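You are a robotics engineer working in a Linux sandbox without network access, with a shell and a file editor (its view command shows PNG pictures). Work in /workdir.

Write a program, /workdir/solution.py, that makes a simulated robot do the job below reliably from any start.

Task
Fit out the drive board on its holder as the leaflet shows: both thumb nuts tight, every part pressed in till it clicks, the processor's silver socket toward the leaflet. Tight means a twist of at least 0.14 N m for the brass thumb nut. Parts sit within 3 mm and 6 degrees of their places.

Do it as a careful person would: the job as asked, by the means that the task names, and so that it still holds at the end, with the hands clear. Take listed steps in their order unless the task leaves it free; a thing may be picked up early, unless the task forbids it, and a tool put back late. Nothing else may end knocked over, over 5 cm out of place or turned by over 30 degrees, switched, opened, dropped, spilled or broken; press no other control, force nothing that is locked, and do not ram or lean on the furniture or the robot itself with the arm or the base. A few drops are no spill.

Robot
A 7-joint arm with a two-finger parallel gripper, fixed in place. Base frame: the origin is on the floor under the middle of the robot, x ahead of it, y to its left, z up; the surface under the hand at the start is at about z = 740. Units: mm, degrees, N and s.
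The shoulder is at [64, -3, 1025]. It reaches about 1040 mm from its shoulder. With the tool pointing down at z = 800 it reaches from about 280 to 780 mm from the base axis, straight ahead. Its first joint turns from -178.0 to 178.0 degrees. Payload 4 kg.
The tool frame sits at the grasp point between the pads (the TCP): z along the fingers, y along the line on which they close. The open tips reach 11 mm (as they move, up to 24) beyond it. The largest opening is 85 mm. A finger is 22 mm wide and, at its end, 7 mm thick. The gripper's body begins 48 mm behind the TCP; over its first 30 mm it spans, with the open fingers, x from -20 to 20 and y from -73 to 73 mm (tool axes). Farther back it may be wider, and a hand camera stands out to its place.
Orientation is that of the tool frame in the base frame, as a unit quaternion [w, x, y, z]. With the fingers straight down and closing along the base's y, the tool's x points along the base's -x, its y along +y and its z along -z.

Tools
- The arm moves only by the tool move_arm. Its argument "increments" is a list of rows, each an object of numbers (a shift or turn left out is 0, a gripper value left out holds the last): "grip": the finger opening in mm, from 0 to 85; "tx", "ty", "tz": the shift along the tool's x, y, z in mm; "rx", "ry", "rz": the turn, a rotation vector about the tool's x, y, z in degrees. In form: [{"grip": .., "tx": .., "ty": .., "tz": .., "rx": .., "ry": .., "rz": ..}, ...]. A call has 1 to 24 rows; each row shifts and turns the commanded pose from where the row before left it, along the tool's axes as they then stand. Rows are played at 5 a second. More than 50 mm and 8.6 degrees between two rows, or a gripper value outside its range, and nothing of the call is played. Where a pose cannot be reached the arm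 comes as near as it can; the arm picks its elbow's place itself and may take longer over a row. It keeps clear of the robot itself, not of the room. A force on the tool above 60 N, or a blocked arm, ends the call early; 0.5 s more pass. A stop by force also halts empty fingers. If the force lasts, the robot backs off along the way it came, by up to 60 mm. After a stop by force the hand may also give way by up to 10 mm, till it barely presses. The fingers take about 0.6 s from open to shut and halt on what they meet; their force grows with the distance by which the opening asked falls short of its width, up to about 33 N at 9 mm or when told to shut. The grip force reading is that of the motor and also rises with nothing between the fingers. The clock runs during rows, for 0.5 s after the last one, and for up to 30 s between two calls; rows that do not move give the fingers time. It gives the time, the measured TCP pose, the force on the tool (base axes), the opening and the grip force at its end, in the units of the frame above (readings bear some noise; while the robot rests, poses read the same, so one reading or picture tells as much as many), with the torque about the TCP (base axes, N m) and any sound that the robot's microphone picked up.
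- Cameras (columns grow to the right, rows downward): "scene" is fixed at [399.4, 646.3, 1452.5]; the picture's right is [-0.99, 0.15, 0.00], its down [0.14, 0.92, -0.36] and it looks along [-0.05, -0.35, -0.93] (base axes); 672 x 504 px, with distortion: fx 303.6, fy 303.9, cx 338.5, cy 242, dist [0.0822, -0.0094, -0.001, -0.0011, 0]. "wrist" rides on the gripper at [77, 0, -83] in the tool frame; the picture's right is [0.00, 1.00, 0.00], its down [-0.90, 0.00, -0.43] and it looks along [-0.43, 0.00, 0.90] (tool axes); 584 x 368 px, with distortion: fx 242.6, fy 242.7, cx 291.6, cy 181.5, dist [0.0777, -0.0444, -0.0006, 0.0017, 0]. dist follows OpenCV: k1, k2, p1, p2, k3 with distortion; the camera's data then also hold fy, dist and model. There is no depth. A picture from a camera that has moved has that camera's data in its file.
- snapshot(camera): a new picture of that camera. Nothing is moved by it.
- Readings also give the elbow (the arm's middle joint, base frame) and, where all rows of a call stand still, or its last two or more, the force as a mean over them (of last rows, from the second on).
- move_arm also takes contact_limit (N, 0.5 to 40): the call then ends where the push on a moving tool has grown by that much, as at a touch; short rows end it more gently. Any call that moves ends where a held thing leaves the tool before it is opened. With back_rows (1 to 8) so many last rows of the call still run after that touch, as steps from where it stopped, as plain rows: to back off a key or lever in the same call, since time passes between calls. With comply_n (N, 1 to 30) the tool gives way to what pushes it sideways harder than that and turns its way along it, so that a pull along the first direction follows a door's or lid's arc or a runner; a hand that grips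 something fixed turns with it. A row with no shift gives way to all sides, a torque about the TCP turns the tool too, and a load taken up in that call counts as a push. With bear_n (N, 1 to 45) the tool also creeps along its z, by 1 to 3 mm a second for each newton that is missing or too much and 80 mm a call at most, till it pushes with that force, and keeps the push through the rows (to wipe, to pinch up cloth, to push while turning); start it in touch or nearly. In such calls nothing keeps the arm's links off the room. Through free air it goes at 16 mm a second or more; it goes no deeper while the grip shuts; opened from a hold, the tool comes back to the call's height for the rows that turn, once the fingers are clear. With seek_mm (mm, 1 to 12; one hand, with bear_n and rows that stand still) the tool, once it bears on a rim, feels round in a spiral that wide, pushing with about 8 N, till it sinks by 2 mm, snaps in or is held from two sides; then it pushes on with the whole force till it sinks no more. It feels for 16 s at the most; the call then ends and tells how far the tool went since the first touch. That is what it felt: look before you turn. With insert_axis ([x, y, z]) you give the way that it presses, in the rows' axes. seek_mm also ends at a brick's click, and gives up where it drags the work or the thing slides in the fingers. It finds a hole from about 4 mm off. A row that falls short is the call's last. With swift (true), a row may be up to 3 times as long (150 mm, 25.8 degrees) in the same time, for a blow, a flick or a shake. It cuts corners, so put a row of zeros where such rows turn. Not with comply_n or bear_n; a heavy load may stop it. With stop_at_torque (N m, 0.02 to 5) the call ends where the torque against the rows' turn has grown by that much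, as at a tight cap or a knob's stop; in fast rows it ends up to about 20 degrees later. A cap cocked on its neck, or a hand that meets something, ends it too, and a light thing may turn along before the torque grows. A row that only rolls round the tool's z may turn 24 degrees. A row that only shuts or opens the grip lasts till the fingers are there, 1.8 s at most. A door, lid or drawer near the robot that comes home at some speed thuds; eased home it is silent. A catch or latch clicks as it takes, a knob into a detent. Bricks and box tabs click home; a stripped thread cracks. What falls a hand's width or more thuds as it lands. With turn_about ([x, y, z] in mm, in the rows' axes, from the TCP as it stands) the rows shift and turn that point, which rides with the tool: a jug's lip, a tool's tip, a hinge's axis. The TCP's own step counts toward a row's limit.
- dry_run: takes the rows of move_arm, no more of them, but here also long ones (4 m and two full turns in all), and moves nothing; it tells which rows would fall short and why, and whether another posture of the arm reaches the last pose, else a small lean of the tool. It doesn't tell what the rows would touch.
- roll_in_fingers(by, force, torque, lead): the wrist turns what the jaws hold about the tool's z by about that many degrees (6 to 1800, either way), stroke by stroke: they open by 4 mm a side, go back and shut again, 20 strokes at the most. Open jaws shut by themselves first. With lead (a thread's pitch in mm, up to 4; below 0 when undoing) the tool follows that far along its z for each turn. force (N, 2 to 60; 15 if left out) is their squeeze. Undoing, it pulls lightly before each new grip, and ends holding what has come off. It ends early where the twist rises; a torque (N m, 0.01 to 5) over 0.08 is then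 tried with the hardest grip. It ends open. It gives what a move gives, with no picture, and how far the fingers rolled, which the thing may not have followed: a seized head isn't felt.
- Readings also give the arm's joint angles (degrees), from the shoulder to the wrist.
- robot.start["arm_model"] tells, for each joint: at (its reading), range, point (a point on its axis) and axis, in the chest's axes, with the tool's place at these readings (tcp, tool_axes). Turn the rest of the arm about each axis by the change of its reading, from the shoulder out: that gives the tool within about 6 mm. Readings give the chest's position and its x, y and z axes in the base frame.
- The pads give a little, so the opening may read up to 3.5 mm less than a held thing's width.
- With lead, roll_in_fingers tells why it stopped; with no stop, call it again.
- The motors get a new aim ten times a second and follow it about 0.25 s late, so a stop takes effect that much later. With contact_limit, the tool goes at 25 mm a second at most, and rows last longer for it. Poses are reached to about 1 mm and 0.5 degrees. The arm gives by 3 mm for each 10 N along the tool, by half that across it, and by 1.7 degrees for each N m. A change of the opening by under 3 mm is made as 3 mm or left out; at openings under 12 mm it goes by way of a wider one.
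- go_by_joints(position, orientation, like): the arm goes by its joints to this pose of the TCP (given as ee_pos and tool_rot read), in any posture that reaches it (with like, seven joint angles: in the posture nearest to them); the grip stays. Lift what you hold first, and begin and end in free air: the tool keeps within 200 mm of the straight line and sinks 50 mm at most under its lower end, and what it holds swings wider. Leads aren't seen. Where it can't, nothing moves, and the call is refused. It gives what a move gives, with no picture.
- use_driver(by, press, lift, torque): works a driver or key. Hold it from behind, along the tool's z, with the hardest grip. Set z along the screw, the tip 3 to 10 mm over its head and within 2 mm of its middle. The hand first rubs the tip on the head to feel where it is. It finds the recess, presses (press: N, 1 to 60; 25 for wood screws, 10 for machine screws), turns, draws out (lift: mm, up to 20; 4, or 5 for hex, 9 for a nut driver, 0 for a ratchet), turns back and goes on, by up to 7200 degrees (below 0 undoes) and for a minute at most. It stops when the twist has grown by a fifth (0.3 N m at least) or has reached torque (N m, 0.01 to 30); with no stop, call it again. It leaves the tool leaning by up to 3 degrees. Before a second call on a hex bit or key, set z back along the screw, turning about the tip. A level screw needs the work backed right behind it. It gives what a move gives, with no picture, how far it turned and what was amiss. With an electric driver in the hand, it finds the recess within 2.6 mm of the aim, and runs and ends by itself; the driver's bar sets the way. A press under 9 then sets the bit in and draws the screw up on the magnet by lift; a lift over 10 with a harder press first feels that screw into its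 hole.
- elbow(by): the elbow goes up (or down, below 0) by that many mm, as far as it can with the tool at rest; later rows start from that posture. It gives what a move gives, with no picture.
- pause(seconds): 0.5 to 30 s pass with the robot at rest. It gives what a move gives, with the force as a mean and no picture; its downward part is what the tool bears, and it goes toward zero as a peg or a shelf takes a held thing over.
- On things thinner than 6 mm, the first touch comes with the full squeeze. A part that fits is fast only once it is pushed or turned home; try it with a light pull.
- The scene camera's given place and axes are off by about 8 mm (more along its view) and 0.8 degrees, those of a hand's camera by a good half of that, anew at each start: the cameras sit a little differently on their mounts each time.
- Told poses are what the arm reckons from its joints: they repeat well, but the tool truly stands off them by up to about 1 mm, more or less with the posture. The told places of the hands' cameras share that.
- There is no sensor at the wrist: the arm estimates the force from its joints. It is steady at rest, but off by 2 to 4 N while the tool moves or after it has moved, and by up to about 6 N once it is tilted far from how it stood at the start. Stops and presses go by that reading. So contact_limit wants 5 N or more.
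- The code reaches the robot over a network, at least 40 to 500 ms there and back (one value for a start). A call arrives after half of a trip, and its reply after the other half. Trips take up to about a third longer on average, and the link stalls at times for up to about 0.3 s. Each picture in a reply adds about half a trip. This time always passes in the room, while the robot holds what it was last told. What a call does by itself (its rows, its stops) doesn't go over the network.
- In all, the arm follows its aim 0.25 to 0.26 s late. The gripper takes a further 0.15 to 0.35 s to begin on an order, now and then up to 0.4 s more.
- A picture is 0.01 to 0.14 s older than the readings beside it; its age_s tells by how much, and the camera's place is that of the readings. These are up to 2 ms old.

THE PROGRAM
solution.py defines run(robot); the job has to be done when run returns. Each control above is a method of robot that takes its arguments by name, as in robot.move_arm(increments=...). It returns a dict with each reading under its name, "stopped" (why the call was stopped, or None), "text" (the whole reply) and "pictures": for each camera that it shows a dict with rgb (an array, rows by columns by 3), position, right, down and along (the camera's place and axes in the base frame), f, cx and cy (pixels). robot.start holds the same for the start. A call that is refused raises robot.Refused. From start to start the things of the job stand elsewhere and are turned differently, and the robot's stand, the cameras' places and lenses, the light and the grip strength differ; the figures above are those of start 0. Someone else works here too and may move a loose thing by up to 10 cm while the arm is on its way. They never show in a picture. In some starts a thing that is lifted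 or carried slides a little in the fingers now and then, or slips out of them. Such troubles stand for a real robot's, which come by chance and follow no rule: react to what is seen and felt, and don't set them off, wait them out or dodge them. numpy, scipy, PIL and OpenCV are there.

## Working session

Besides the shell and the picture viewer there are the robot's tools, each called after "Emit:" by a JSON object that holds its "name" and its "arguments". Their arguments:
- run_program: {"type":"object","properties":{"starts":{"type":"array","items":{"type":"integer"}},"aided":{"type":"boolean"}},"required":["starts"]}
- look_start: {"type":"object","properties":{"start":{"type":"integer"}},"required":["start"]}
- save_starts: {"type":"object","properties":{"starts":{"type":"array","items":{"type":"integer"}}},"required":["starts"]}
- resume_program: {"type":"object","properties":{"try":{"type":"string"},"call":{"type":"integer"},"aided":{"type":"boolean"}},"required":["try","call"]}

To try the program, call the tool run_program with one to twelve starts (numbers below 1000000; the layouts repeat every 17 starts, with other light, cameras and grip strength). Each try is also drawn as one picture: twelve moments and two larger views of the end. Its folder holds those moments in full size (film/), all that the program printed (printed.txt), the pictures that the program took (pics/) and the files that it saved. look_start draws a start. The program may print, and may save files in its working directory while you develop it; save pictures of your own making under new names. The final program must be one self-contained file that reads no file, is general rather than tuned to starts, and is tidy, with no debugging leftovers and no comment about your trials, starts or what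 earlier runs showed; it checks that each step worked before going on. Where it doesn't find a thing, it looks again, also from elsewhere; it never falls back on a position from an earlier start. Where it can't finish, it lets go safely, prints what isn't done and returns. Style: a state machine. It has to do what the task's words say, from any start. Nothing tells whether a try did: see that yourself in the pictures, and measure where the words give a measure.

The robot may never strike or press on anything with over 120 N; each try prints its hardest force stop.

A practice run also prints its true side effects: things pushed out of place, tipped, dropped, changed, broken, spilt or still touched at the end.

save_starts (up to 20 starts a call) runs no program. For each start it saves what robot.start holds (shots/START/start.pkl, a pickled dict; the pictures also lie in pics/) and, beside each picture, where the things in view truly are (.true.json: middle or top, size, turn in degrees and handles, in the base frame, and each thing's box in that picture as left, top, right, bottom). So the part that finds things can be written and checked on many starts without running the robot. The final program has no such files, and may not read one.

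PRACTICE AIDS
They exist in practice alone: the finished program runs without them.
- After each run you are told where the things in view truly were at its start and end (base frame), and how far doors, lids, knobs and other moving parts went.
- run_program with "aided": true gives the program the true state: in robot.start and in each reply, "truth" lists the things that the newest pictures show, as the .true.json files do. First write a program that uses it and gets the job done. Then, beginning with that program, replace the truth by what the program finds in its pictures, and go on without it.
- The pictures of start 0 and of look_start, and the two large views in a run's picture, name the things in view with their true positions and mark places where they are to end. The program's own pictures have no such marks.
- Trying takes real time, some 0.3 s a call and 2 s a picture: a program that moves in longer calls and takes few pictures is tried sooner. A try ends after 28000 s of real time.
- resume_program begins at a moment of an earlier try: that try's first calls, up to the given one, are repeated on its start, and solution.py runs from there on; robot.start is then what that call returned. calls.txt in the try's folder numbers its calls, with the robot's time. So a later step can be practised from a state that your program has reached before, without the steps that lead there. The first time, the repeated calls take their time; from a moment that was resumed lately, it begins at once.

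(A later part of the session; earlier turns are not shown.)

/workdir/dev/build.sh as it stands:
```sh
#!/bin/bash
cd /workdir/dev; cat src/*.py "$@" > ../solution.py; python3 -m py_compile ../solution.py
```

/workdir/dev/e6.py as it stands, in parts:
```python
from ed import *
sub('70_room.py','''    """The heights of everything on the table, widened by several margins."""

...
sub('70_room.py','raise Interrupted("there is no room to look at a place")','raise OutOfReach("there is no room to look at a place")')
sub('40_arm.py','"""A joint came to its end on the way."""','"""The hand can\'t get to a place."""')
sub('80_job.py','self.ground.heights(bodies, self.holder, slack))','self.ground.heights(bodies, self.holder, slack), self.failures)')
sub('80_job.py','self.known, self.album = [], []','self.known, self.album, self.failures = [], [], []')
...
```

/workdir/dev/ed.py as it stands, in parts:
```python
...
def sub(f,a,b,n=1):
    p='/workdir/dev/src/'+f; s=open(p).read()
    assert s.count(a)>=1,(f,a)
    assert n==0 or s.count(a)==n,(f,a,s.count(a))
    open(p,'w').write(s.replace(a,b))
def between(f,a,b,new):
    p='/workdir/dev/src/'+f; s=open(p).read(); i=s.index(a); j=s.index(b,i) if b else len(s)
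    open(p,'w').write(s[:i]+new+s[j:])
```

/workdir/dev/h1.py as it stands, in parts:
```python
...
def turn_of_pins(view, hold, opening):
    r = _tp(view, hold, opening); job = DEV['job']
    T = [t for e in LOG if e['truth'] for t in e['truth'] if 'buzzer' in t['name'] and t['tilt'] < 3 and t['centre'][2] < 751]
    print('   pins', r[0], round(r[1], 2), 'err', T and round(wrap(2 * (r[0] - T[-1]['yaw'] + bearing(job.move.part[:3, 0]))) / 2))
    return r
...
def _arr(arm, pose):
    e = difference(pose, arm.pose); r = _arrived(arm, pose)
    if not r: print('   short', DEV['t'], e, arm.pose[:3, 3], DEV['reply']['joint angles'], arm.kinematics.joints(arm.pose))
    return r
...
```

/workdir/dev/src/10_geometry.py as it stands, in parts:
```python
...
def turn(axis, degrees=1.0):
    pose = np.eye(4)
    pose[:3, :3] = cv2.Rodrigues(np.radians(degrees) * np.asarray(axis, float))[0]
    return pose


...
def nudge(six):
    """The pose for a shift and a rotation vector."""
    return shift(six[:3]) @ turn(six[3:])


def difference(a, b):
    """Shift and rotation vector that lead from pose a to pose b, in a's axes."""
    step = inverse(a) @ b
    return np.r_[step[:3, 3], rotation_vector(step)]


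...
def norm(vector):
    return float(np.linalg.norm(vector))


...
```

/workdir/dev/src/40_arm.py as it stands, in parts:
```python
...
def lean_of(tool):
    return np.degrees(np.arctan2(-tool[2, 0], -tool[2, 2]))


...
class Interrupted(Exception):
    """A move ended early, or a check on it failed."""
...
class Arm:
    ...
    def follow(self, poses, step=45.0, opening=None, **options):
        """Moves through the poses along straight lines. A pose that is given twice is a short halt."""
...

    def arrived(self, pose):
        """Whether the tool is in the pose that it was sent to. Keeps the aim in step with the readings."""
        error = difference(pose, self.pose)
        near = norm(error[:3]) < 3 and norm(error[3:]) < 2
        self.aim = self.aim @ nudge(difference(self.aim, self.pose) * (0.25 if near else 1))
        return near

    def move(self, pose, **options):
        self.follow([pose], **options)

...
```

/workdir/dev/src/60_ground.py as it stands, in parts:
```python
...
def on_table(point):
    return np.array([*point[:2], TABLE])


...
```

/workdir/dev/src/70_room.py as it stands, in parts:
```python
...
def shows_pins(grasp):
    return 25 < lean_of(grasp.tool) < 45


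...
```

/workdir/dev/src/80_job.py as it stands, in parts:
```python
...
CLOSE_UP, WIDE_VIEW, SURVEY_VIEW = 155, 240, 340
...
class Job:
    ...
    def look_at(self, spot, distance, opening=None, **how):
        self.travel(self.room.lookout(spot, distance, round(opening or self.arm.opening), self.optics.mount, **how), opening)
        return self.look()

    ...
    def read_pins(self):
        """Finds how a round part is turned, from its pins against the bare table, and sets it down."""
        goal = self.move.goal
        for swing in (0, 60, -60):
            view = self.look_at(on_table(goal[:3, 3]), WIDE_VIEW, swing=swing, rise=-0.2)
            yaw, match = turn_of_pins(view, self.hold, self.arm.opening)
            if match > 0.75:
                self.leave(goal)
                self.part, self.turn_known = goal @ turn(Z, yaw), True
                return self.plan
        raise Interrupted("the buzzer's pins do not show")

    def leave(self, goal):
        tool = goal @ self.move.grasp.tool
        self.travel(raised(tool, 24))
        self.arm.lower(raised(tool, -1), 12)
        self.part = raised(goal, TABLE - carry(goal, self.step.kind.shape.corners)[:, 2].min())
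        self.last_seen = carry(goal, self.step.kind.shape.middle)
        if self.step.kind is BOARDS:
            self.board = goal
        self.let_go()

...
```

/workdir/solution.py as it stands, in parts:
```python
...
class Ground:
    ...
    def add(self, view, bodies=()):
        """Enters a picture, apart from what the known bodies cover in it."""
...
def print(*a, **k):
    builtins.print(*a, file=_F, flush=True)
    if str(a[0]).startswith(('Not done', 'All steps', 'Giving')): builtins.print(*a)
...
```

```bash
cd /workdir/dev; python3 - <<'E'
from ed import *
sub('70_room.py','25 < lean_of(grasp.tool) < 45','abs(lean_of(grasp.tool) - 30) < 5')
between('80_job.py','''        goal = self.move.goal
        for swing in (0, 60, -60):''','''    def leave(self''','''        goal, readings = self.move.goal, {}
        for swing in (0, 60, -60):
            view = self.look_at(on_table(goal[:3, 3]), WIDE_VIEW, swing=swing, rise=-0.2)
            yaw, match = turn_of_pins(view, self.hold, self.arm.opening)
            readings[match] = yaw
            if match > 0.75:
                break
        if max(readings) < 0.6:
            raise Interrupted("the buzzer's pins do not show")
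        self.leave(goal)
        self.part, self.turn_known = goal @ turn(Z, readings[max(readings)]), True
        return self.plan

''')
between('40_arm.py','''    def arrived(self, pose):''','''    def move(self''','''    def is_near(self, pose):
        error = difference(pose, self.pose)
        return norm(error[:3]) < 3 and norm(error[3:]) < 2

    def arrived(self, pose):
        """Whether the tool, given a moment, is in the pose that it was sent to. Keeps the aim in step with the readings."""
        if not self.is_near(pose):
            self.follow([self.aim] * 3)
        self.aim = self.aim @ nudge(difference(self.aim, self.pose) * (0.25 if self.is_near(pose) else 1))
        return self.is_near(pose)

''')
E
sed -i 's/    e = difference(pose, arm.pose); r = _arrived(arm, pose)/    r = _arrived(arm, pose); e = difference(pose, arm.pose)/' h1.py
cat src/20_render.py src/30_fit.py src/67_strays.py
```

```text
# ---------------------------------------------------------------------------
# Pictures, and shapes drawn into them
# ---------------------------------------------------------------------------

class Lens:
    """Pinhole camera with OpenCV distortion."""

    def __init__(self, picture):
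        self.focal = np.array([picture["f"], picture.get("fy", picture["f"])], float)
        self.centre = np.array([picture["cx"], picture["cy"]], float) - 0.5
        self.dist = np.array(picture.get("dist", np.zeros(5)), float)
        self.height, self.width = picture["rgb"].shape[:2]

    def project(self, points):
        """Pixels of points in the camera's frame; points out of sight land outside the picture."""
        flat = points[..., :2] / np.maximum(points[..., 2:], 1.0)
        x, y = flat[..., 0], flat[..., 1]
        k1, k2, p1, p2, k3 = self.dist
        r2 = np.minimum(x * x + y * y, 2.2)
        radial = 1 + r2 * (k1 + r2 * (k2 + r2 * k3))
        cross = 2 * np.clip(x * y, -2, 2)
        u = x * radial + p1 * cross + p2 * (r2 + 2 * np.minimum(x * x, 2.2))
        v = y * radial + p2 * cross + p1 * (r2 + 2 * np.minimum(y * y, 2.2))
        return np.stack([u, v], -1) * self.focal + self.centre

    def rays(self, pixels):
        matrix = np.array([[self.focal[0], 0, self.centre[0]], [0, self.focal[1], self.centre[1]], [0, 0, 1]])
        flat = cv2.undistortPoints(np.asarray(pixels, float).reshape(-1, 1, 2), matrix, self.dist).reshape(-1, 2)
        return np.c_[flat, np.ones(len(flat))]


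def box(material, x, y, z):
    """A solid between the given limits; one number stands for a width about zero."""
    (x0, x1), (y0, y1) = [(-a / 2, a / 2) if np.isscalar(a) else sorted(a) for a in (x, y)]
    return material, np.array([[x0, y0], [x1, y0], [x1, y1], [x0, y1]], float), z


def disc(material, diameter, z, at=(0, 0), sides=16, phase=0.0):
    angles = np.radians(phase) + np.arange(sides) * 2 * np.pi / sides
    return material, np.c_[np.cos(angles), np.sin(angles)] * diameter / 2 + at, z


def shifted(solids, x, y, z):
    return [(material, outline + (x, y), (low + z, high + z)) for material, outline, (low, high) in solids]


class Shape:
    """Upright convex prisms. Faces of one material that look the same way share a paint, unless they gleam."""

    def __init__(self, solids):
        self.solids, self.faces, self.paints, self.first, self.materials = solids, [], [], [], []
        corners, planes, owners, normals, known = [], [], [], [], {}
        for index, (material, outline, (low, high)) in enumerate(solids):
            base, n = len(corners), len(outline)
            self.first.append(base)
            corners += [(x, y, z) for z in (low, high) for x, y in outline]
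            faces = [(range(n), -Z, -low, "under"), (range(n, 2 * n), Z, high, "top")]
            for i in range(n):
                j = (i + 1) % n
                normal = unit([outline[j][1] - outline[i][1], outline[i][0] - outline[j][0], 0])
                sector = int(np.floor(bearing(normal) / 45 + 0.51)) % 8
                faces.append(((i, j, j + n, i + n), normal, normal[:2] @ outline[i], sector))
            for ring, normal, offset, side in faces if high - low > 0.1 else faces[:2]:
                key = (index if material == "gleam" else material, side)
                if key not in known:
                    known[key] = len(self.materials)
                    self.materials.append(material)
                    normals.append(normal)
                self.faces.append(base + np.array(ring))
                self.paints.append(known[key])
                owners.append(index)
                planes.append([*normal, offset])
        self.corners, self.planes, self.owner, self.normals = map(np.array, (corners, planes, owners, normals))
        self.low, self.high = self.corners.min(0), self.corners.max(0)
        self.middle = (self.low + self.high) / 2


def drawing_order(bodies):
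    """The faces of (shape, pose in the camera's frame) pairs that face the camera, the farthest first."""
    corners, planes, owners, firsts, faces, paints = [], [], [], [], [], []
    n_corners = n_solids = n_paints = 0
    for shape, pose in bodies:
        normals = shape.planes[:, :3] @ pose[:3, :3].T
        corners.append(carry(pose, shape.corners))
        planes.append(np.c_[normals, shape.planes[:, 3] + normals @ pose[:3, 3]])
        owners.append(shape.owner + n_solids)
        firsts += [n_corners + first for first in shape.first]
        faces += [n_corners + ring for ring in shape.faces]
        paints += [1 + n_paints + paint for paint in shape.paints]
        n_corners += len(shape.corners)
        n_solids += len(shape.first)
        n_paints += len(shape.materials)
    corners, planes, owners = np.vstack(corners), np.vstack(planes), np.hstack(owners)
    facing = planes[:, 3] < 0
    gaps = np.minimum.reduceat(planes[:, :3] @ corners.T, firsts, axis=1) - planes[:, 3:]
    starts = np.searchsorted(owners, np.arange(n_solids))
    ahead = np.maximum.reduceat(np.where(facing[:, None], gaps, -1e6), starts, axis=0)
    behind = np.maximum.reduceat(np.where(facing[:, None], -1e6, gaps), starts, axis=0)
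    before = np.maximum(ahead, behind.T)
    hides = (before > before.T) & (before.T < -1e-3)
    waiting, order = np.ones(n_solids, bool), []
    while waiting.any():
        debts = np.where(waiting, hides[waiting].sum(0), n_solids)
        ready = np.flatnonzero(debts == 0) if debts.min() == 0 else [debts.argmin()]
        order += list(ready)
        waiting[ready] = False
    shown = np.flatnonzero(facing)
    shown = shown[np.argsort(np.argsort(order)[owners[shown]], kind="stable")]
    return [(faces[i], paints[i]) for i in shown], n_paints + 1


class Window:
    """A rectangle of a picture that shapes are drawn into."""

    def __init__(self, lens, pixels, margin, blur, fine=4):
        size = [lens.width, lens.height]
        self.low = np.clip(np.floor(pixels.min(0) - margin), 0, size).astype(int)
        self.high = np.clip(np.ceil(pixels.max(0) + margin), 0, size).astype(int)
        self.width, self.height = self.high - self.low
        self.lens, self.blur, self.fine = lens, blur, fine
        rows, columns = np.arange(self.height * fine) // fine, np.arange(self.width * fine) // fine
        self.index = (rows[:, None] * self.width + columns).ravel()

    def cut(self, image):
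        return image[self.low[1]:self.high[1], self.low[0]:self.high[0]]

    def labels(self, bodies, order):
        pixels = self.lens.project(np.vstack([carry(pose, shape.corners) for shape, pose in bodies]))
        pixels = np.round(np.clip((pixels - self.low + 0.5) * self.fine - 0.5, -2e4, 2e4) * 16).astype(np.int32)
        canvas = np.zeros((self.height * self.fine, self.width * self.fine), np.uint8)
        for ring, paint in order:
            cv2.fillConvexPoly(canvas, pixels[ring], paint, cv2.LINE_8, 4)
        return canvas

    def coverage(self, bodies, order, n_paints):
        """For each pixel, the share that each paint takes of it; paint 0 is the background."""
        counts = np.bincount(self.index * n_paints + self.labels(bodies, order).ravel(),
                             minlength=self.height * self.width * n_paints)
        shares = counts.astype(np.float32).reshape(self.height, self.width, n_paints) / self.fine ** 2
        return cv2.GaussianBlur(shares, (0, 0), self.blur)

    def painted(self, bodies, order, colours, background):
        table = np.zeros((len(colours) + 1, 4), np.float32)
        table[0, 3], table[1:, :3] = 1, colours
        image = cv2.resize(table.take(self.labels(bodies, order), axis=0), (self.width, self.height),
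                           interpolation=cv2.INTER_AREA)
        image = cv2.GaussianBlur(image, (0, 0), self.blur)
        return image[..., :3] + image[..., 3:] * background


def fill_in(image, known, reach):
    """The image with its unknown pixels continued smoothly from the known ones around them."""
    weight = known.astype(np.float32)
    stack = np.dstack([image * weight[..., None], weight])
    spread = cv2.GaussianBlur(stack, (0, 0), reach) + 0.01 * cv2.GaussianBlur(stack, (0, 0), 3 * reach)
    spread += 1e-5 * (stack.mean((0, 1)) + 1e-4)
    return spread[..., :-1] / spread[..., -1:]


def grown(mask, pixels):
    return cv2.distanceTransform((~mask).astype(np.uint8), cv2.DIST_L2, 3) <= pixels


# ---------------------------------------------------------------------------
# Fitting a shape's pose to pictures
# ---------------------------------------------------------------------------

# Colour against the table's; least shade of a flank and of a face that looks up; greatest shade; how far the hue may stray.
MATERIALS = {
    "brass": ((0.80, 0.56, 0.14), 0.1, 0.5, 2.2, 0.15),
    "gleam": ((0.95, 0.73, 0.27), 0.2, 0.55, 1.9, 0.4),
    "gold": ((0.80, 0.72, 0.52), 0.4, 0.7, 1.7, 0.15),
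    "pin": ((0.90, 0.76, 0.43), 0.2, 0.55, 1.8, 0.15),
    "solder": ((1.2, 1.1, 1.15), 0.2, 0.6, 1.7, 0.25),
    "steel": ((1.0, 1.0, 1.0), 0.15, 0.4, 1.9, 0.06),
    "black": ((0.25, 0.25, 0.24), 0.1, 0.1, 1.7, 0.04),
    "rubber": ((0.25, 0.25, 0.25), 0.1, 0.1, 3.5, 0.05),
    "grey": ((0.74, 0.74, 0.75), 0.25, 0.75, 1.4, 0.04),
    "stone": ((0.7, 0.7, 0.71), 0.25, 0.7, 1.3, 0.04),
    "white": ((1.0, 1.0, 0.97), 0.25, 0.65, 1.7, 0.05),
    "red": ((0.88, 0.25, 0.23), 0.2, 0.6, 1.4, 0.14),
    "purple": ((0.54, 0.30, 0.78), 0.2, 0.6, 1.4, 0.12),
    "blue": ((0.42, 0.50, 0.75), 0.3, 0.6, 1.4, 0.14),
    "orange": ((1.14, 0.63, 0.36), 0.3, 0.7, 1.4, 0.15),
    "yellow": ((1.2, 1.0, 0.38), 0.3, 0.7, 1.3, 0.17),
    "green": ((0.42, 0.80, 0.49), 0.25, 0.7, 1.4, 0.1),
    "board": ((0.12, 0.42, 0.2), 0.3, 0.3, 2.0, 0.2),
    "finger": ((0.3, 0.3, 0.31), 0.2, 0.2, 4.0, 0.05),
}
MATERIALS.update({colour + " groove": (MATERIALS[colour][0], 0.1, 0.15, 1.0, 0.1) for colour in ("red", "purple", "white")})
MISFIT = 0.2
FREE_ROWS = 192

# A picture with the pose of some frame in the camera's frame, and the known bodies (in that frame) that it shows.
Sight = namedtuple("Sight", "image lens eye blur bodies")


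class Patch:
    """The part of a sight round a shape, to be compared with drawings of that shape."""

    def __init__(self, sight, shape, pose, margin, fine=4, focus=None):
        self.sight, self.shape = sight, shape
        points = shape.corners if focus is None else focus
        self.window = Window(sight.lens, sight.lens.project(carry(sight.eye @ pose, points)), margin, sight.blur, fine)
        self.usable = min(self.window.width, self.window.height) > margin + 3
        self.image = self.window.cut(sight.image)
        self.others = [(other, sight.eye @ where) for other, where in sight.bodies]
        names = shape.materials + [name for other, _ in sight.bodies for name in other.materials]
        self.hue = np.array([MATERIALS[name][0] for name in names])
        self.dimmest, self.dimmest_up, self.brightest, self.stray = np.array([MATERIALS[name][1:] for name in names]).T
        self.upness = np.hstack([np.zeros(len(shape.materials))] + [other.normals @ where[2, :3] for other, where in sight.bodies])
        self.background = None

    def bodies(self, pose):
        return [(self.shape, self.sight.eye @ pose)] + self.others

    def ordered(self, pose):
        return drawing_order(self.bodies(pose))

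    def compare(self, pose, gap=None):
        """Draws the shape in the colours that suit the picture best and returns the misfit.

        With gap, the background is taken anew from the pixels that far from the shape."""
        self.order, n_paints = self.ordered(pose)
        shares = self.window.coverage(self.bodies(pose), self.order, n_paints)
        self.cover = shares[..., 1:1 + len(self.shape.materials)].sum(2)
        self.open = shares[..., 0] > 0.97
        if gap is not None:
            clear = ~grown(self.cover > 0.5, gap + self.sight.blur) & self.open
            self.background = fill_in(self.image, clear, 1.0 + 0.4 * gap)
        wanted = (self.image - shares[..., :1] * self.background).reshape(-1, 3)
        mix = shares[..., 1:].reshape(len(wanted), -1)
        colours = np.linalg.solve(mix.T @ mix + 0.5 * np.eye(n_paints - 1), mix.T @ wanted + 0.4 * self.hue)
        self.upness[:len(self.shape.materials)] = self.shape.normals @ pose[2, :3]
        shade = np.clip((colours * self.hue).sum(1) / (self.hue ** 2).sum(1),
                        np.interp(self.upness, (0.2, 1), (0, 1)) * (self.dimmest_up - self.dimmest) + self.dimmest, self.brightest)
        stray = colours - shade[:, None] * self.hue
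        allowed = np.minimum(1, self.stray / (np.linalg.norm(stray, axis=1) + 1e-6))
        self.colours = shade[:, None] * self.hue + allowed[:, None] * stray
        self.residual = wanted - mix @ self.colours
        self.errors = (self.residual ** 2).sum(1) / MISFIT ** 2
        return float(np.log1p(self.errors).sum())

    def equations(self, pose, neighbours):
        """Normal equations for a step from the last compared pose toward pairs of neighbouring poses."""
        def drawn(where):
            return self.window.painted(self.bodies(where), self.order, self.colours, self.background)
        slopes = np.stack([(drawn(ahead) - drawn(behind)).reshape(-1, 3) / 2 for ahead, behind in neighbours], -1)
        weighted = (slopes / (1 + self.errors[:, None, None])).reshape(-1, len(neighbours)) / MISFIT ** 2
        return weighted.T @ slopes.reshape(-1, len(neighbours)), weighted.T @ self.residual.ravel()


def moved_about(pose, centre, six):
    return shift(centre) @ nudge(six) @ shift(-centre) @ pose


def refine(patches, pose, freedom, gaps, stiffness=0.0):
    """Gauss-Newton steps along the rows of freedom (shift and turn), one for each background gap.

    Returns the pose and how firmly the pictures hold it along those rows."""
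    shape = patches[0].shape
    distance = np.mean([norm(carry(patch.sight.eye @ pose, shape.middle)) for patch in patches])
    pixel = distance / patches[0].sight.lens.focal[0]
    arm = np.radians(norm(shape.high - shape.low) / 3)
    freedom = np.asarray(freedom, float)
    probes = 0.4 * pixel / np.hypot(np.linalg.norm(freedom[:, :3], axis=1), arm * np.linalg.norm(freedom[:, 3:], axis=1))
    springs = np.broadcast_to(stiffness, len(freedom)) * probes ** 2
    gone = np.zeros(len(freedom))
    for index, gap in enumerate(gaps):
        centre = carry(pose, shape.middle)
        neighbours = [(moved_about(pose, centre, row), moved_about(pose, centre, -row))
                      for row in freedom * probes[:, None]]
        firmness, pull = np.diag(springs + 0.05), -springs * gone
        for patch in patches:
            patch.compare(pose, gap)
            matrix, vector = patch.equations(pose, neighbours)
            firmness, pull = firmness + matrix, pull + vector
        step = np.linalg.solve(firmness, pull) * (1.5 if index < len(gaps) - 2 else 1.0)
        step *= min(1, 5 / (np.abs(step).max() + 1e-9))
        gone += step
        pose = moved_about(pose, centre, (step * probes) @ freedom)
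    return pose, firmness / np.outer(probes, probes)


# Points of a body, the pixels they show at, and for each a direction (over its scatter) in which that pixel counts.
Marks = namedtuple("Marks", "points pixels weights")


def joined(many):
    return Marks(*[np.vstack([np.empty((0, width))] + [marks[i] for marks in many]) for i, width in enumerate((3, 2, 2))])


def mark_errors(marks, lens, pose):
    return ((lens.project(carry(pose, marks.points)) - marks.pixels) * marks.weights).sum(1)


def landmark(sight, shape, pose, anchor):
    """Where a small shape shows in the picture, as marks on its anchor."""
    patch = Patch(sight, shape, pose, 9)
    if not patch.usable:
        return joined([])
    found, firmness = refine([patch], pose, np.c_[sight.eye[:2, :3], np.zeros((2, 3))], (3, 2.5, 2, 1.5, 1.5))
    point = carry(sight.eye @ found, anchor)
    values, vectors = np.linalg.eigh(firmness * (point[2] / sight.lens.focal[0]) ** 2)
    return Marks(np.array([anchor] * 2), np.array([sight.lens.project(point)] * 2), (vectors / np.sqrt(0.01 + 1 / values)).T)


def edge_marks(feature, lens, pose, start, end, outward, search, count, scatter=0.4):
    """Marks along a straight edge, where the feature image rises most on the way outward."""
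    points = np.linspace(start, end, count)
    pixels, onward, beyond = [lens.project(carry(pose, points + step)) for step in (0, unit(np.subtract(end, start)), outward)]
    along = (onward - pixels) / (np.linalg.norm(onward - pixels, axis=1, keepdims=True) + 1e-9)
    across = along[:, ::-1] * [1, -1]
    across *= np.sign(((beyond - pixels) * across).sum(1, keepdims=True))
    offsets = np.arange(-search - 2, search + 2.01, 0.5)
    grid = (pixels[:, None, None] + offsets[None, :, None, None] * across[:, None, None]
            + np.arange(-1.5, 1.6)[None, None, :, None] * along[:, None, None]).astype(np.float32)
    samples = cv2.remap(feature, grid.reshape(count, -1, 2), None, cv2.INTER_CUBIC).reshape(count, -1, 4).mean(2)
    rises = np.array([np.convolve(row, [1, 2, 2, 0, -2, -2, -1], "valid") for row in samples]) / 5
    best = rises[:, 1:-1].argmax(1) + 1
    before, peak, after = [rises[np.arange(count), best + i] for i in (-1, 0, 1)]
    found = offsets[3 + best] + 0.25 * (before - after) / np.minimum(before - 2 * peak + after, -1e-6)
    inside = ((grid > 1) & (grid < [lens.width - 2, lens.height - 2])).all((1, 2, 3))
    good = inside & (peak > 0.08) & (peak >= np.maximum(before, after))
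    return Marks(points[good], (pixels + found[:, None] * across)[good], across[good] / scatter)


def outline_marks(feature, lens, pose, size, heights, search, both_rims=True):
    """Marks along the silhouette of a flat rectangular plate."""
    eye = inverse(pose)[:3, 3]
    found = []
    for outward, along in ((X, Y), (-X, Y), (Y, X), (-Y, X)):
        reach, length = abs(outward[:2] @ size) / 2, abs(along[:2] @ size) / 2 - 4
        flank_shows = outward @ eye > reach
        middle = outward * reach + Z * heights[0 if flank_shows and both_rims else 1]
        found.append(edge_marks(feature, lens, pose, middle - along * length, middle + along * length, outward,
                                search, int(length / 3), 1.2 if flank_shows else 0.5))
    return joined(found)


def clear_of_hand(pixels):
    """Whether these pixels of the wrist camera lie beyond the fingers and the gripper's body."""
    return (pixels[..., 1] < FREE_ROWS) & (pixels[..., 1] > 0)


def chosen(marks, keep):
    return Marks(*[column[keep] for column in marks])


# ---------------------------------------------------------------------------
# Finding a part that has fallen on the board, from pictures taken before and after
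# ---------------------------------------------------------------------------

class Overlay(Patch):
    """A patch whose background is an earlier picture. The known bodies show in that already, so they only hide the shape."""

    def __init__(self, sight, backdrop, shape, spot, fine):
        cube = lattice(*[(-1, 1)] * 3, 2) * (norm(shape.high - shape.low) / 2 + 3) * (1, 1, 0.5)
        super().__init__(sight, shape, shift(spot), 2, fine, cube)
        self.background = self.window.cut(backdrop)

    def ordered(self, pose):
        order, count = super().ordered(pose)
        return [(ring, paint if paint <= len(self.shape.materials) else 0) for ring, paint in order], count


def backdrop_for(view, earlier, height):
    """An earlier picture from nearly the same place, brought into line with a view for things at that height."""
    rows, columns = np.mgrid[:view.lens.height, :view.lens.width]
    pixels = earlier.pixels(view.points(np.dstack([columns, rows]), height)).reshape(*rows.shape, 2)
    image = cv2.remap(earlier.image, pixels.astype(np.float32), None, cv2.INTER_CUBIC, borderMode=cv2.BORDER_REPLICATE)
    return image * np.median((view.image / np.maximum(image, 0.02))[:FREE_ROWS], axis=(0, 1))


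def changed_spot(views, backdrops, board):
    """The point over the holder where the views differ most from their backdrops, and by how much (0 to 1)."""
    points = carry(board, lattice((-106, 106), (-78, 78), (-8, 36), 2))
    votes = []
    for view, backdrop in zip(views, backdrops):
        change = np.linalg.norm(cv2.GaussianBlur(view.image - backdrop, (0, 0), 1), axis=2)
        change = cv2.GaussianBlur(np.clip((change - 0.05) / 0.15, 0, 1) * view.busy, (0, 0), 5)
        columns, rows = np.clip(view.pixels(points).round(), 0, (view.lens.width - 1, FREE_ROWS)).astype(int).T
        votes.append(change[rows, columns])
    votes = np.mean(votes, axis=0)
    return points[votes.argmax()], votes.max()


def stray_match(views, earlier, kind, board, solids):
    """The best match for a part that lies on the board in the views but not in the earlier ones. solids: what stands there."""
    backdrops = [backdrop_for(view, before, board[2, 3] + 4) for view, before in zip(views, earlier)]
    spot, change = changed_spot(views, backdrops, board)
    if change < 0.15:
        return None
    near = carry(inverse(board), spot)[:2]
    hiding = Shape([("black", outline, heights) for _, outline, heights in solids if heights[1] - heights[0] > 1
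                    and (outline.min(0) < near + 28).all() and (outline.max(0) > near - 28).all()] or solids[:1])

    def overlays(softness, fine, bodies):
        def soft(image):
            return cv2.GaussianBlur(image, (0, 0), softness)
        patches = [Overlay(view.sight(bodies)._replace(image=soft(view.image), blur=np.hypot(view.optics.blur, softness)),
                           soft(backdrop), kind.shape, spot, fine) for view, backdrop in zip(views, backdrops)]
        return [patch for patch in patches if patch.usable]

    def fitted(patches, poses, steps):
        bare = sum(patch.compare(shift(spot + 2000 * X)) for patch in patches)
        poses = [refine(patches, pose, np.eye(6), (None,) * steps)[0] for pose in poses]
        return sorted((Match(sum(patch.compare(pose) for patch in patches) / bare, kind, pose) for pose in poses),
                      key=lambda match: match.flaw)

    starts = [shift(spot) @ turn(Z, yaw) @ placed(rest, np.zeros(3)) @ shift(-kind.shape.middle)
              for rest in kind.rests for yaw in range(0, 360, 30)]
    rough = fitted(overlays(1.2, 2, ()), starts, 7)
    patches = overlays(0.3, 3, [(hiding, board)])
    best = fitted(patches, [match.pose for match in rough[:8]], 10)[0]
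    if best.flaw > 1:
        return best
    centred = best.pose @ shift(kind.shape.middle)
    variants = [centred @ turn(Z, 180)] + [centred @ shift(side * axis) for axis in np.eye(3) for side in (-7, 7)]
    return fitted(patches, [best.pose] + [pose @ shift(-kind.shape.middle) for pose in variants], 10)[0]
```

```bash
cd /workdir/dev; ./build.sh; awk 'length>120' ../solution.py | wc -l; awk 'length>130' ../solution.py | wc -l; python3 -m pyflakes ../solution.py; python3 -m vulture ../solution.py; python3 -m black --version; python3 - <<'E'
import ast,re,collections
s=open('/workdir/solution.py').read(); t=ast.parse(s)
names=set()
for n in ast.walk(t):
    if isinstance(n,(ast.FunctionDef,ast.ClassDef)): names.add(n.name)
    if isinstance(n,ast.Name) and isinstance(n.ctx,ast.Store) and n.id.isupper(): names.add(n.id)
    if isinstance(n,ast.Attribute) and isinstance(n.ctx,ast.Store): names.add(n.attr)
    if isinstance(n,ast.arg): names.add(n.arg)
for n in sorted(names):
    if len(re.findall(r'\b'+n+r'\b',s))<2: print('unused',n)
loads=collections.Counter(n.attr for n in ast.walk(t) if isinstance(n,ast.Attribute) and isinstance(n.ctx,ast.Load))
for n in ast.walk(t):
    if isinstance(n,ast.Attribute) and isinstance(n.ctx,ast.Store) and not loads[n.attr]: print('attr never read',n.attr)
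for f in ast.walk(t):
    if isinstance(f,ast.FunctionDef):
        st={n.id for n in ast.walk(f) if isinstance(n,ast.Name) and isinstance(n.ctx,ast.Store)}|{a.arg for a in f.args.args}
        ld={n.id for n in ast.walk(f) if isinstance(n,ast.Name) and isinstance(n.ctx,ast.Load)}
        u=st-ld-{'_','self'}
        if u: print(f.name,'unused locals',u)
E
awk 'length>120 {print FILENAME":"FNR": "$0}' src/*.py | sed 's/^src\///'
```

```text
79
16
attr never read force
equations unused locals {'pose'}
30_fit.py:5: # Colour against the table's; least shade of a flank and of a face that looks up; greatest shade; how far the hue may stray.
30_fit.py:27: MATERIALS.update({colour + " groove": (MATERIALS[colour][0], 0.1, 0.15, 1.0, 0.1) for colour in ("red", "purple", "white")})
30_fit.py:48:         self.upness = np.hstack([np.zeros(len(shape.materials))] + [other.normals @ where[2, :3] for other, where in sight.bodies])
30_fit.py:73:                         np.interp(self.upness, (0.2, 1), (0, 1)) * (self.dimmest_up - self.dimmest) + self.dimmest, self.brightest)
30_fit.py:103:     probes = 0.4 * pixel / np.hypot(np.linalg.norm(freedom[:, :3], axis=1), arm * np.linalg.norm(freedom[:, 3:], axis=1))
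30_fit.py:127:     return Marks(*[np.vstack([np.empty((0, width))] + [marks[i] for marks in many]) for i, width in enumerate((3, 2, 2))])
30_fit.py:142:     return Marks(np.array([anchor] * 2), np.array([sight.lens.project(point)] * 2), (vectors / np.sqrt(0.01 + 1 / values)).T)
30_fit.py:148:     pixels, onward, beyond = [lens.project(carry(pose, points + step)) for step in (0, unit(np.subtract(end, start)), outward)]
40_arm.py:47:                 @ shift(0, 0, self.fore) @ turn(Z, -twist) @ turn(Y, bend) @ turn(Z, 180 - roll) @ shift(0, 0, self.hand))
40_arm.py:113:         self.opening, self.force, self.elbow = reply["gripper_width"], np.array(reply["force"]), np.array(reply["elbow"])
40_arm.py:142:                 rows.append(dict(zip(("tx", "ty", "tz", "rx", "ry", "rz"), difference(self.aim, here).round(4).tolist())))
40_arm.py:153:         """Whether the tool, given a moment, is in the pose that it was sent to. Keeps the aim in step with the readings."""
50_parts.py:18:                  + [box(colour + " groove", 10, 14, (6.2, 6.22))] + fins + headers(6.35, 20.3) + pin_rows("pin", 6.35, 8, 6.4))
50_parts.py:27:              disc("black", 5.8, (14.02, 14.04)), disc("black", 5.8, (-0.02, 0))] + wedges(21, (14, 14.02)) + wedges(21, (5.38, 5.4)))
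50_parts.py:34: FUSE = Shape([box("yellow", 4.7, 18.8, (0, 12.2))] + [box("steel", 0.7, (side * 2, side * 7.4), (-6.9, 0)) for side in (-1, 1)])
50_parts.py:36:                  + [box("black", (x - 1.8, x + 1.8), (side * 6.0, side * 5.95), (3.5, 8.2)) for x in (-7, 0, 7) for side in (-1, 1)]
52_board.py:9:             + [box("green", (side * width / 2, side * (width / 2 - wall)), length - 2 * wall, (0, height)) for side in (-1, 1)])
53_kinds.py:28:         self.name, self.shape, self.colour, self.turns, self.grasps, self.ready = name, shape, colour, turns, grasps, ready
53_kinds.py:53:               from_above(ACROSS_X, 16, 10, range(-55, 31, 5), (7, 0)) + from_above(ACROSS_Y, 30, 10, range(-55, 31, 5), (7, 0), 2),
53_kinds.py:67: KNOBS = Kind("knob", KNOB, "black", 24, (0 * Y, 90 * Y, 180 * Y), from_above([0], 18.7, 4, [0]), entry=8.9, is_round=True)
55_view.py:7:     pose[:3, :3] = Rotation.from_matrix(np.array([picture["right"], picture["down"], picture["along"]], float).T).as_matrix()
55_view.py:19:         """Fits the told place to views from all round. The tool's readings beside them are noisy and have a level bias."""
55_view.py:23:         mount[:3, :3] = Rotation.from_matrix([view.reading[:3, :3].T @ view.told[:3, :3] for view in views]).mean().as_matrix()
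60_ground.py:6: # The leaflet's stand slopes up from this far behind the holder's middle, and the next workplace begins this far to its right.
60_ground.py:52:         pixels, steepness, sharpness = np.ascontiguousarray(fine[..., :2]), fine[..., 2], fine[..., 2] ** 3 / fine[..., 3]
60_ground.py:84:         """Spots before the leaflet where something small lies; those that are new or of that colour, and near the centre, first."""
60_ground.py:91:         peaks = np.argwhere((score > 0.02) & (score >= cv2.dilate(score, np.ones((29, 29)))) & zone & (from_robot > 240))
60_ground.py:92:         foreign = grown(self.bulky(), 12) | (along > NEIGHBOUR_DISTANCE) | (behind > LEAFLET_DISTANCE) | (from_robot < 280)
60_ground.py:100:         """The middle of the thing that lies at or near a spot, or None where the table is bare. A white one may show in pieces."""
60_ground.py:104:         _, labels, stats, _ = cv2.connectedComponentsWithStats(cv2.morphologyEx(clutter, cv2.MORPH_OPEN, np.ones((3, 3))))
60_ground.py:133:             known = np.maximum(known, TABLE + slope * ((behind > LEAFLET_DISTANCE) & (along > self.leaflet_end(holder))))
60_ground.py:151:         for contour in cv2.findContours(rounded(solid, cv2.MORPH_OPEN, 29), cv2.RETR_EXTERNAL, cv2.CHAIN_APPROX_NONE)[0]:
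65_locate.py:28:         return pose, [view.hand @ inverse(view.hand @ nudge(own)) @ pose for view, own in zip(views, values[10:].reshape(-1, 6))]
65_locate.py:99:     return np.array([share(bare, pose) - share(rim, pose) - share(tops, pose) for bare, rim, tops in [board_pattern()] for pose in poses])
65_locate.py:115:     """The board's pose near a rough guess, either way round, on the table or aslant on something; None if it doesn't show."""
65_locate.py:118:     pose, _ = locate_board(view, poses[board_match(view, poses).argmax()], (5, 5, 10, 8, 8, 3), searches=(12, 7, 4, 3, 2.5))
66_recognise.py:46:         detail = np.clip(abs(cv2.GaussianBlur(grey, (0, 0), 0.7) - cv2.GaussianBlur(grey, (0, 0), 1.8)) - 0.012, 0, 0.03)
66_recognise.py:56:             flaws[index] += misfit(patch, pose) / bare + detail[~grown(patch.cover > 0.3, 3)].sum() / (detail.sum() + 0.1)
66_recognise.py:57:     return sorted((Match(flaw / len(views), *entry) for flaw, entry in zip(flaws, entries)), key=lambda match: match.flaw)
66_recognise.py:88:     entries = (likely_poses(view, bodies, kind, spot, kind.rests[:2], 3) + likely_poses(view, bodies, kind, spot, kind.rests[2:], 1)
66_recognise.py:102:     return Shape([box("finger", 2 * PAD, (side * opening / 2, side * (opening / 2 + 6.5)), (tip - 37.5, tip)) for side in (-1, 1)])
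66_recognise.py:107:     sight = Sight(1.7 * view.image, view.lens, inverse(view.optics.mount), view.optics.blur, [(fingers_at(opening), np.eye(4))])
66_recognise.py:108:     return refine([Patch(sight, shape, hold, 16)], hold, np.eye(6)[[0, 1, 4]], (8, 6, 5, 4, 3, 2, 1.5, 1.5), (2, 30, 0.5))[0]
66_recognise.py:133:     matches = np.max([templates @ lines(cv2.warpAffine(dark, np.float32([[1, 0, across], [0, 1, along]]), dark.shape[::-1],
66_recognise.py:135:                       - 0.05 * across ** 2 for across in np.linspace(-1, 1, 9) for along in (-1, -0.5, 0, 0.5, 1)], axis=0)
67_strays.py:6:     """A patch whose background is an earlier picture. The known bodies show in that already, so they only hide the shape."""
67_strays.py:40:     """The best match for a part that lies on the board in the views but not in the earlier ones. solids: what stands there."""
67_strays.py:52:         patches = [Overlay(view.sight(bodies)._replace(image=soft(view.image), blur=np.hypot(view.optics.blur, softness)),
70_room.py:20:     """The heights of everything on the table, widened by several margins, and the tool poses in which a grasp has failed."""
70_room.py:36:         leeway = min(self.kinematics.leeway(tool), self.kinematics.leeway(raised(tool, max(10, TABLE + 90 - tool[2, 3]))))
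70_room.py:56:         options = [(70 * scale + abs(slant) + abs(turned) / 20, scale, downward(np.zeros(3), outward + turned, slant - 9), rise)
70_room.py:57:                    for scale in (1, 1.15, 1.35, 1.7) for slant in (0, -11, 11, -21, -31) for turned in range(-135, 136, 45)]
70_room.py:73:             path = [self.kinematics.drawn_in(placed(pose, (*pose[:2, 3], start[2, 3] + share * (end[2, 3] - start[2, 3]))),
70_room.py:75:             checked = [a @ nudge(difference(a, b) * share) for a, b in zip(path, path[1:]) for share in np.arange(4) / 4]
70_room.py:112:     """Grasps that close and point along these axes of a part, and stay over the plane z = 0 with the part in each of rests.
70_room.py:133:     """The part's axes that lie about level, made quite level, with how much closing along each counts against a plan."""
70_room.py:145:     axes += [(carry(turn(up, angle), axes[0][0]), 14 + abs(wrap(4 * angle)) / 30) for angle in range(0, 360, 15) if angle % 90]
70_room.py:172:                     pinches(kind.shape, across, along, [kind.resting(pose), raised(rest, drop)], cost + kind.slant(rest) / 5 + 3 * drop)]
70_room.py:177:     """Grasps of a part that lies at any slant among other things. The closing line may be more level than the part's axis."""
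70_room.py:179:     axes = [(Z, 8), (-Z, 8)] + [(toward(angle), 14 * (angle % 90 > 0 and not kind.is_round)) for angle in range(0, 360, 15)]
70_room.py:186:                 yield from pinches(kind.shape, across, along, [rest], cost + abs(slope - tilt) / 2 + abs(tilt) / 8 + abs(lean) / 6,
70_room.py:206:         return cheapest((grasp.cost + self.room.strain(twin @ grasp.tool, grasp.width) + max(0, -50 - lean_of(twin @ grasp.tool)),
70_room.py:221:                   if self.room.strain(pose @ grasp.tool, grasp.width) < np.inf and self.room.admits(pose @ grasp.tool, grasp.width))
70_room.py:222:         picks = [(grasp.cost + self.room.strain(pose @ grasp.tool, grasp.width), grasp) for grasp in itertools.islice(grasps, 40)]
70_room.py:244:         """Moves that leave the part on a bare spot, in a pose that allows one of the following grasps if these are given."""
70_room.py:250:                                     + (0 if following is None else cheapest(self.taking(goal, then) for then in following)[0]), goal)
80_job.py:115:         poses += [downward(on_table(kinematics.shoulder + distance * toward(outward)) + 270 * Z, outward) for distance in (430, 520)]
80_job.py:130:         self.travel(self.room.lookout(spot, distance, round(opening or self.arm.opening), self.optics.mount, **how), opening)
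80_job.py:136:             return 100 * self.room.clears(pose, 30) + min(self.arm.kinematics.leeway(pose), 30) + 50 * abs(pose[:2, 0] @ axis[:2])
80_job.py:158:         return [self.look_at(carry(self.board, (along, -8, 10)), WIDE_VIEW - 10, like=downward(np.zeros(3), bearing(self.board[:3, 1]), lean))
80_job.py:181:             pose = downward(holder[:3, 3] + height * Z, bearing(holder[:3, 3] - self.arm.kinematics.shoulder) + heading, lean)
80_job.py:187:         self.holder, error = calibrate(views + [view for view in self.surveyed if view.shows(holder[:3, 3], -20)], holder)
80_job.py:214:         views = self.surveyed if self.last_seen is None else [self.note(self.look_at(on_table(self.last_seen), SURVEY_VIEW + 40))]
80_job.py:269:         expected = self.part if self.part is not None and apart(carry(self.part, kind.shape.middle), spot) < 10 else None
80_job.py:357:         return (carry(seen, shape.middle) - carry(self.hold, shape.middle))[0], rotation_vector(seen @ inverse(self.hold))[1]
80_job.py:433:             pose, _ = locate_board(view, view.hand @ self.hold, np.r_[3 - 2.7 * across, 0.1 + 3 * across], searches=(8, 4, 2.5))
80_job.py:451:         return {tuple(step.seat[:2, 3].astype(int)): shifted(step.kind.shape.solids, *step.seat[:3, 3]) for step in self.done[1:]}
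80_job.py:454:         """Tries the part at its seat and at places close by; a round one, whose turn is less sure, also at other turns."""
80_job.py:467:         """Sets the part on a place and wiggles it under rising pushes. Lifts it off again unless it goes in that deep."""
python3.13: No module named pyflakes
python3.13: No module named vulture
python3.13: No module named black
```

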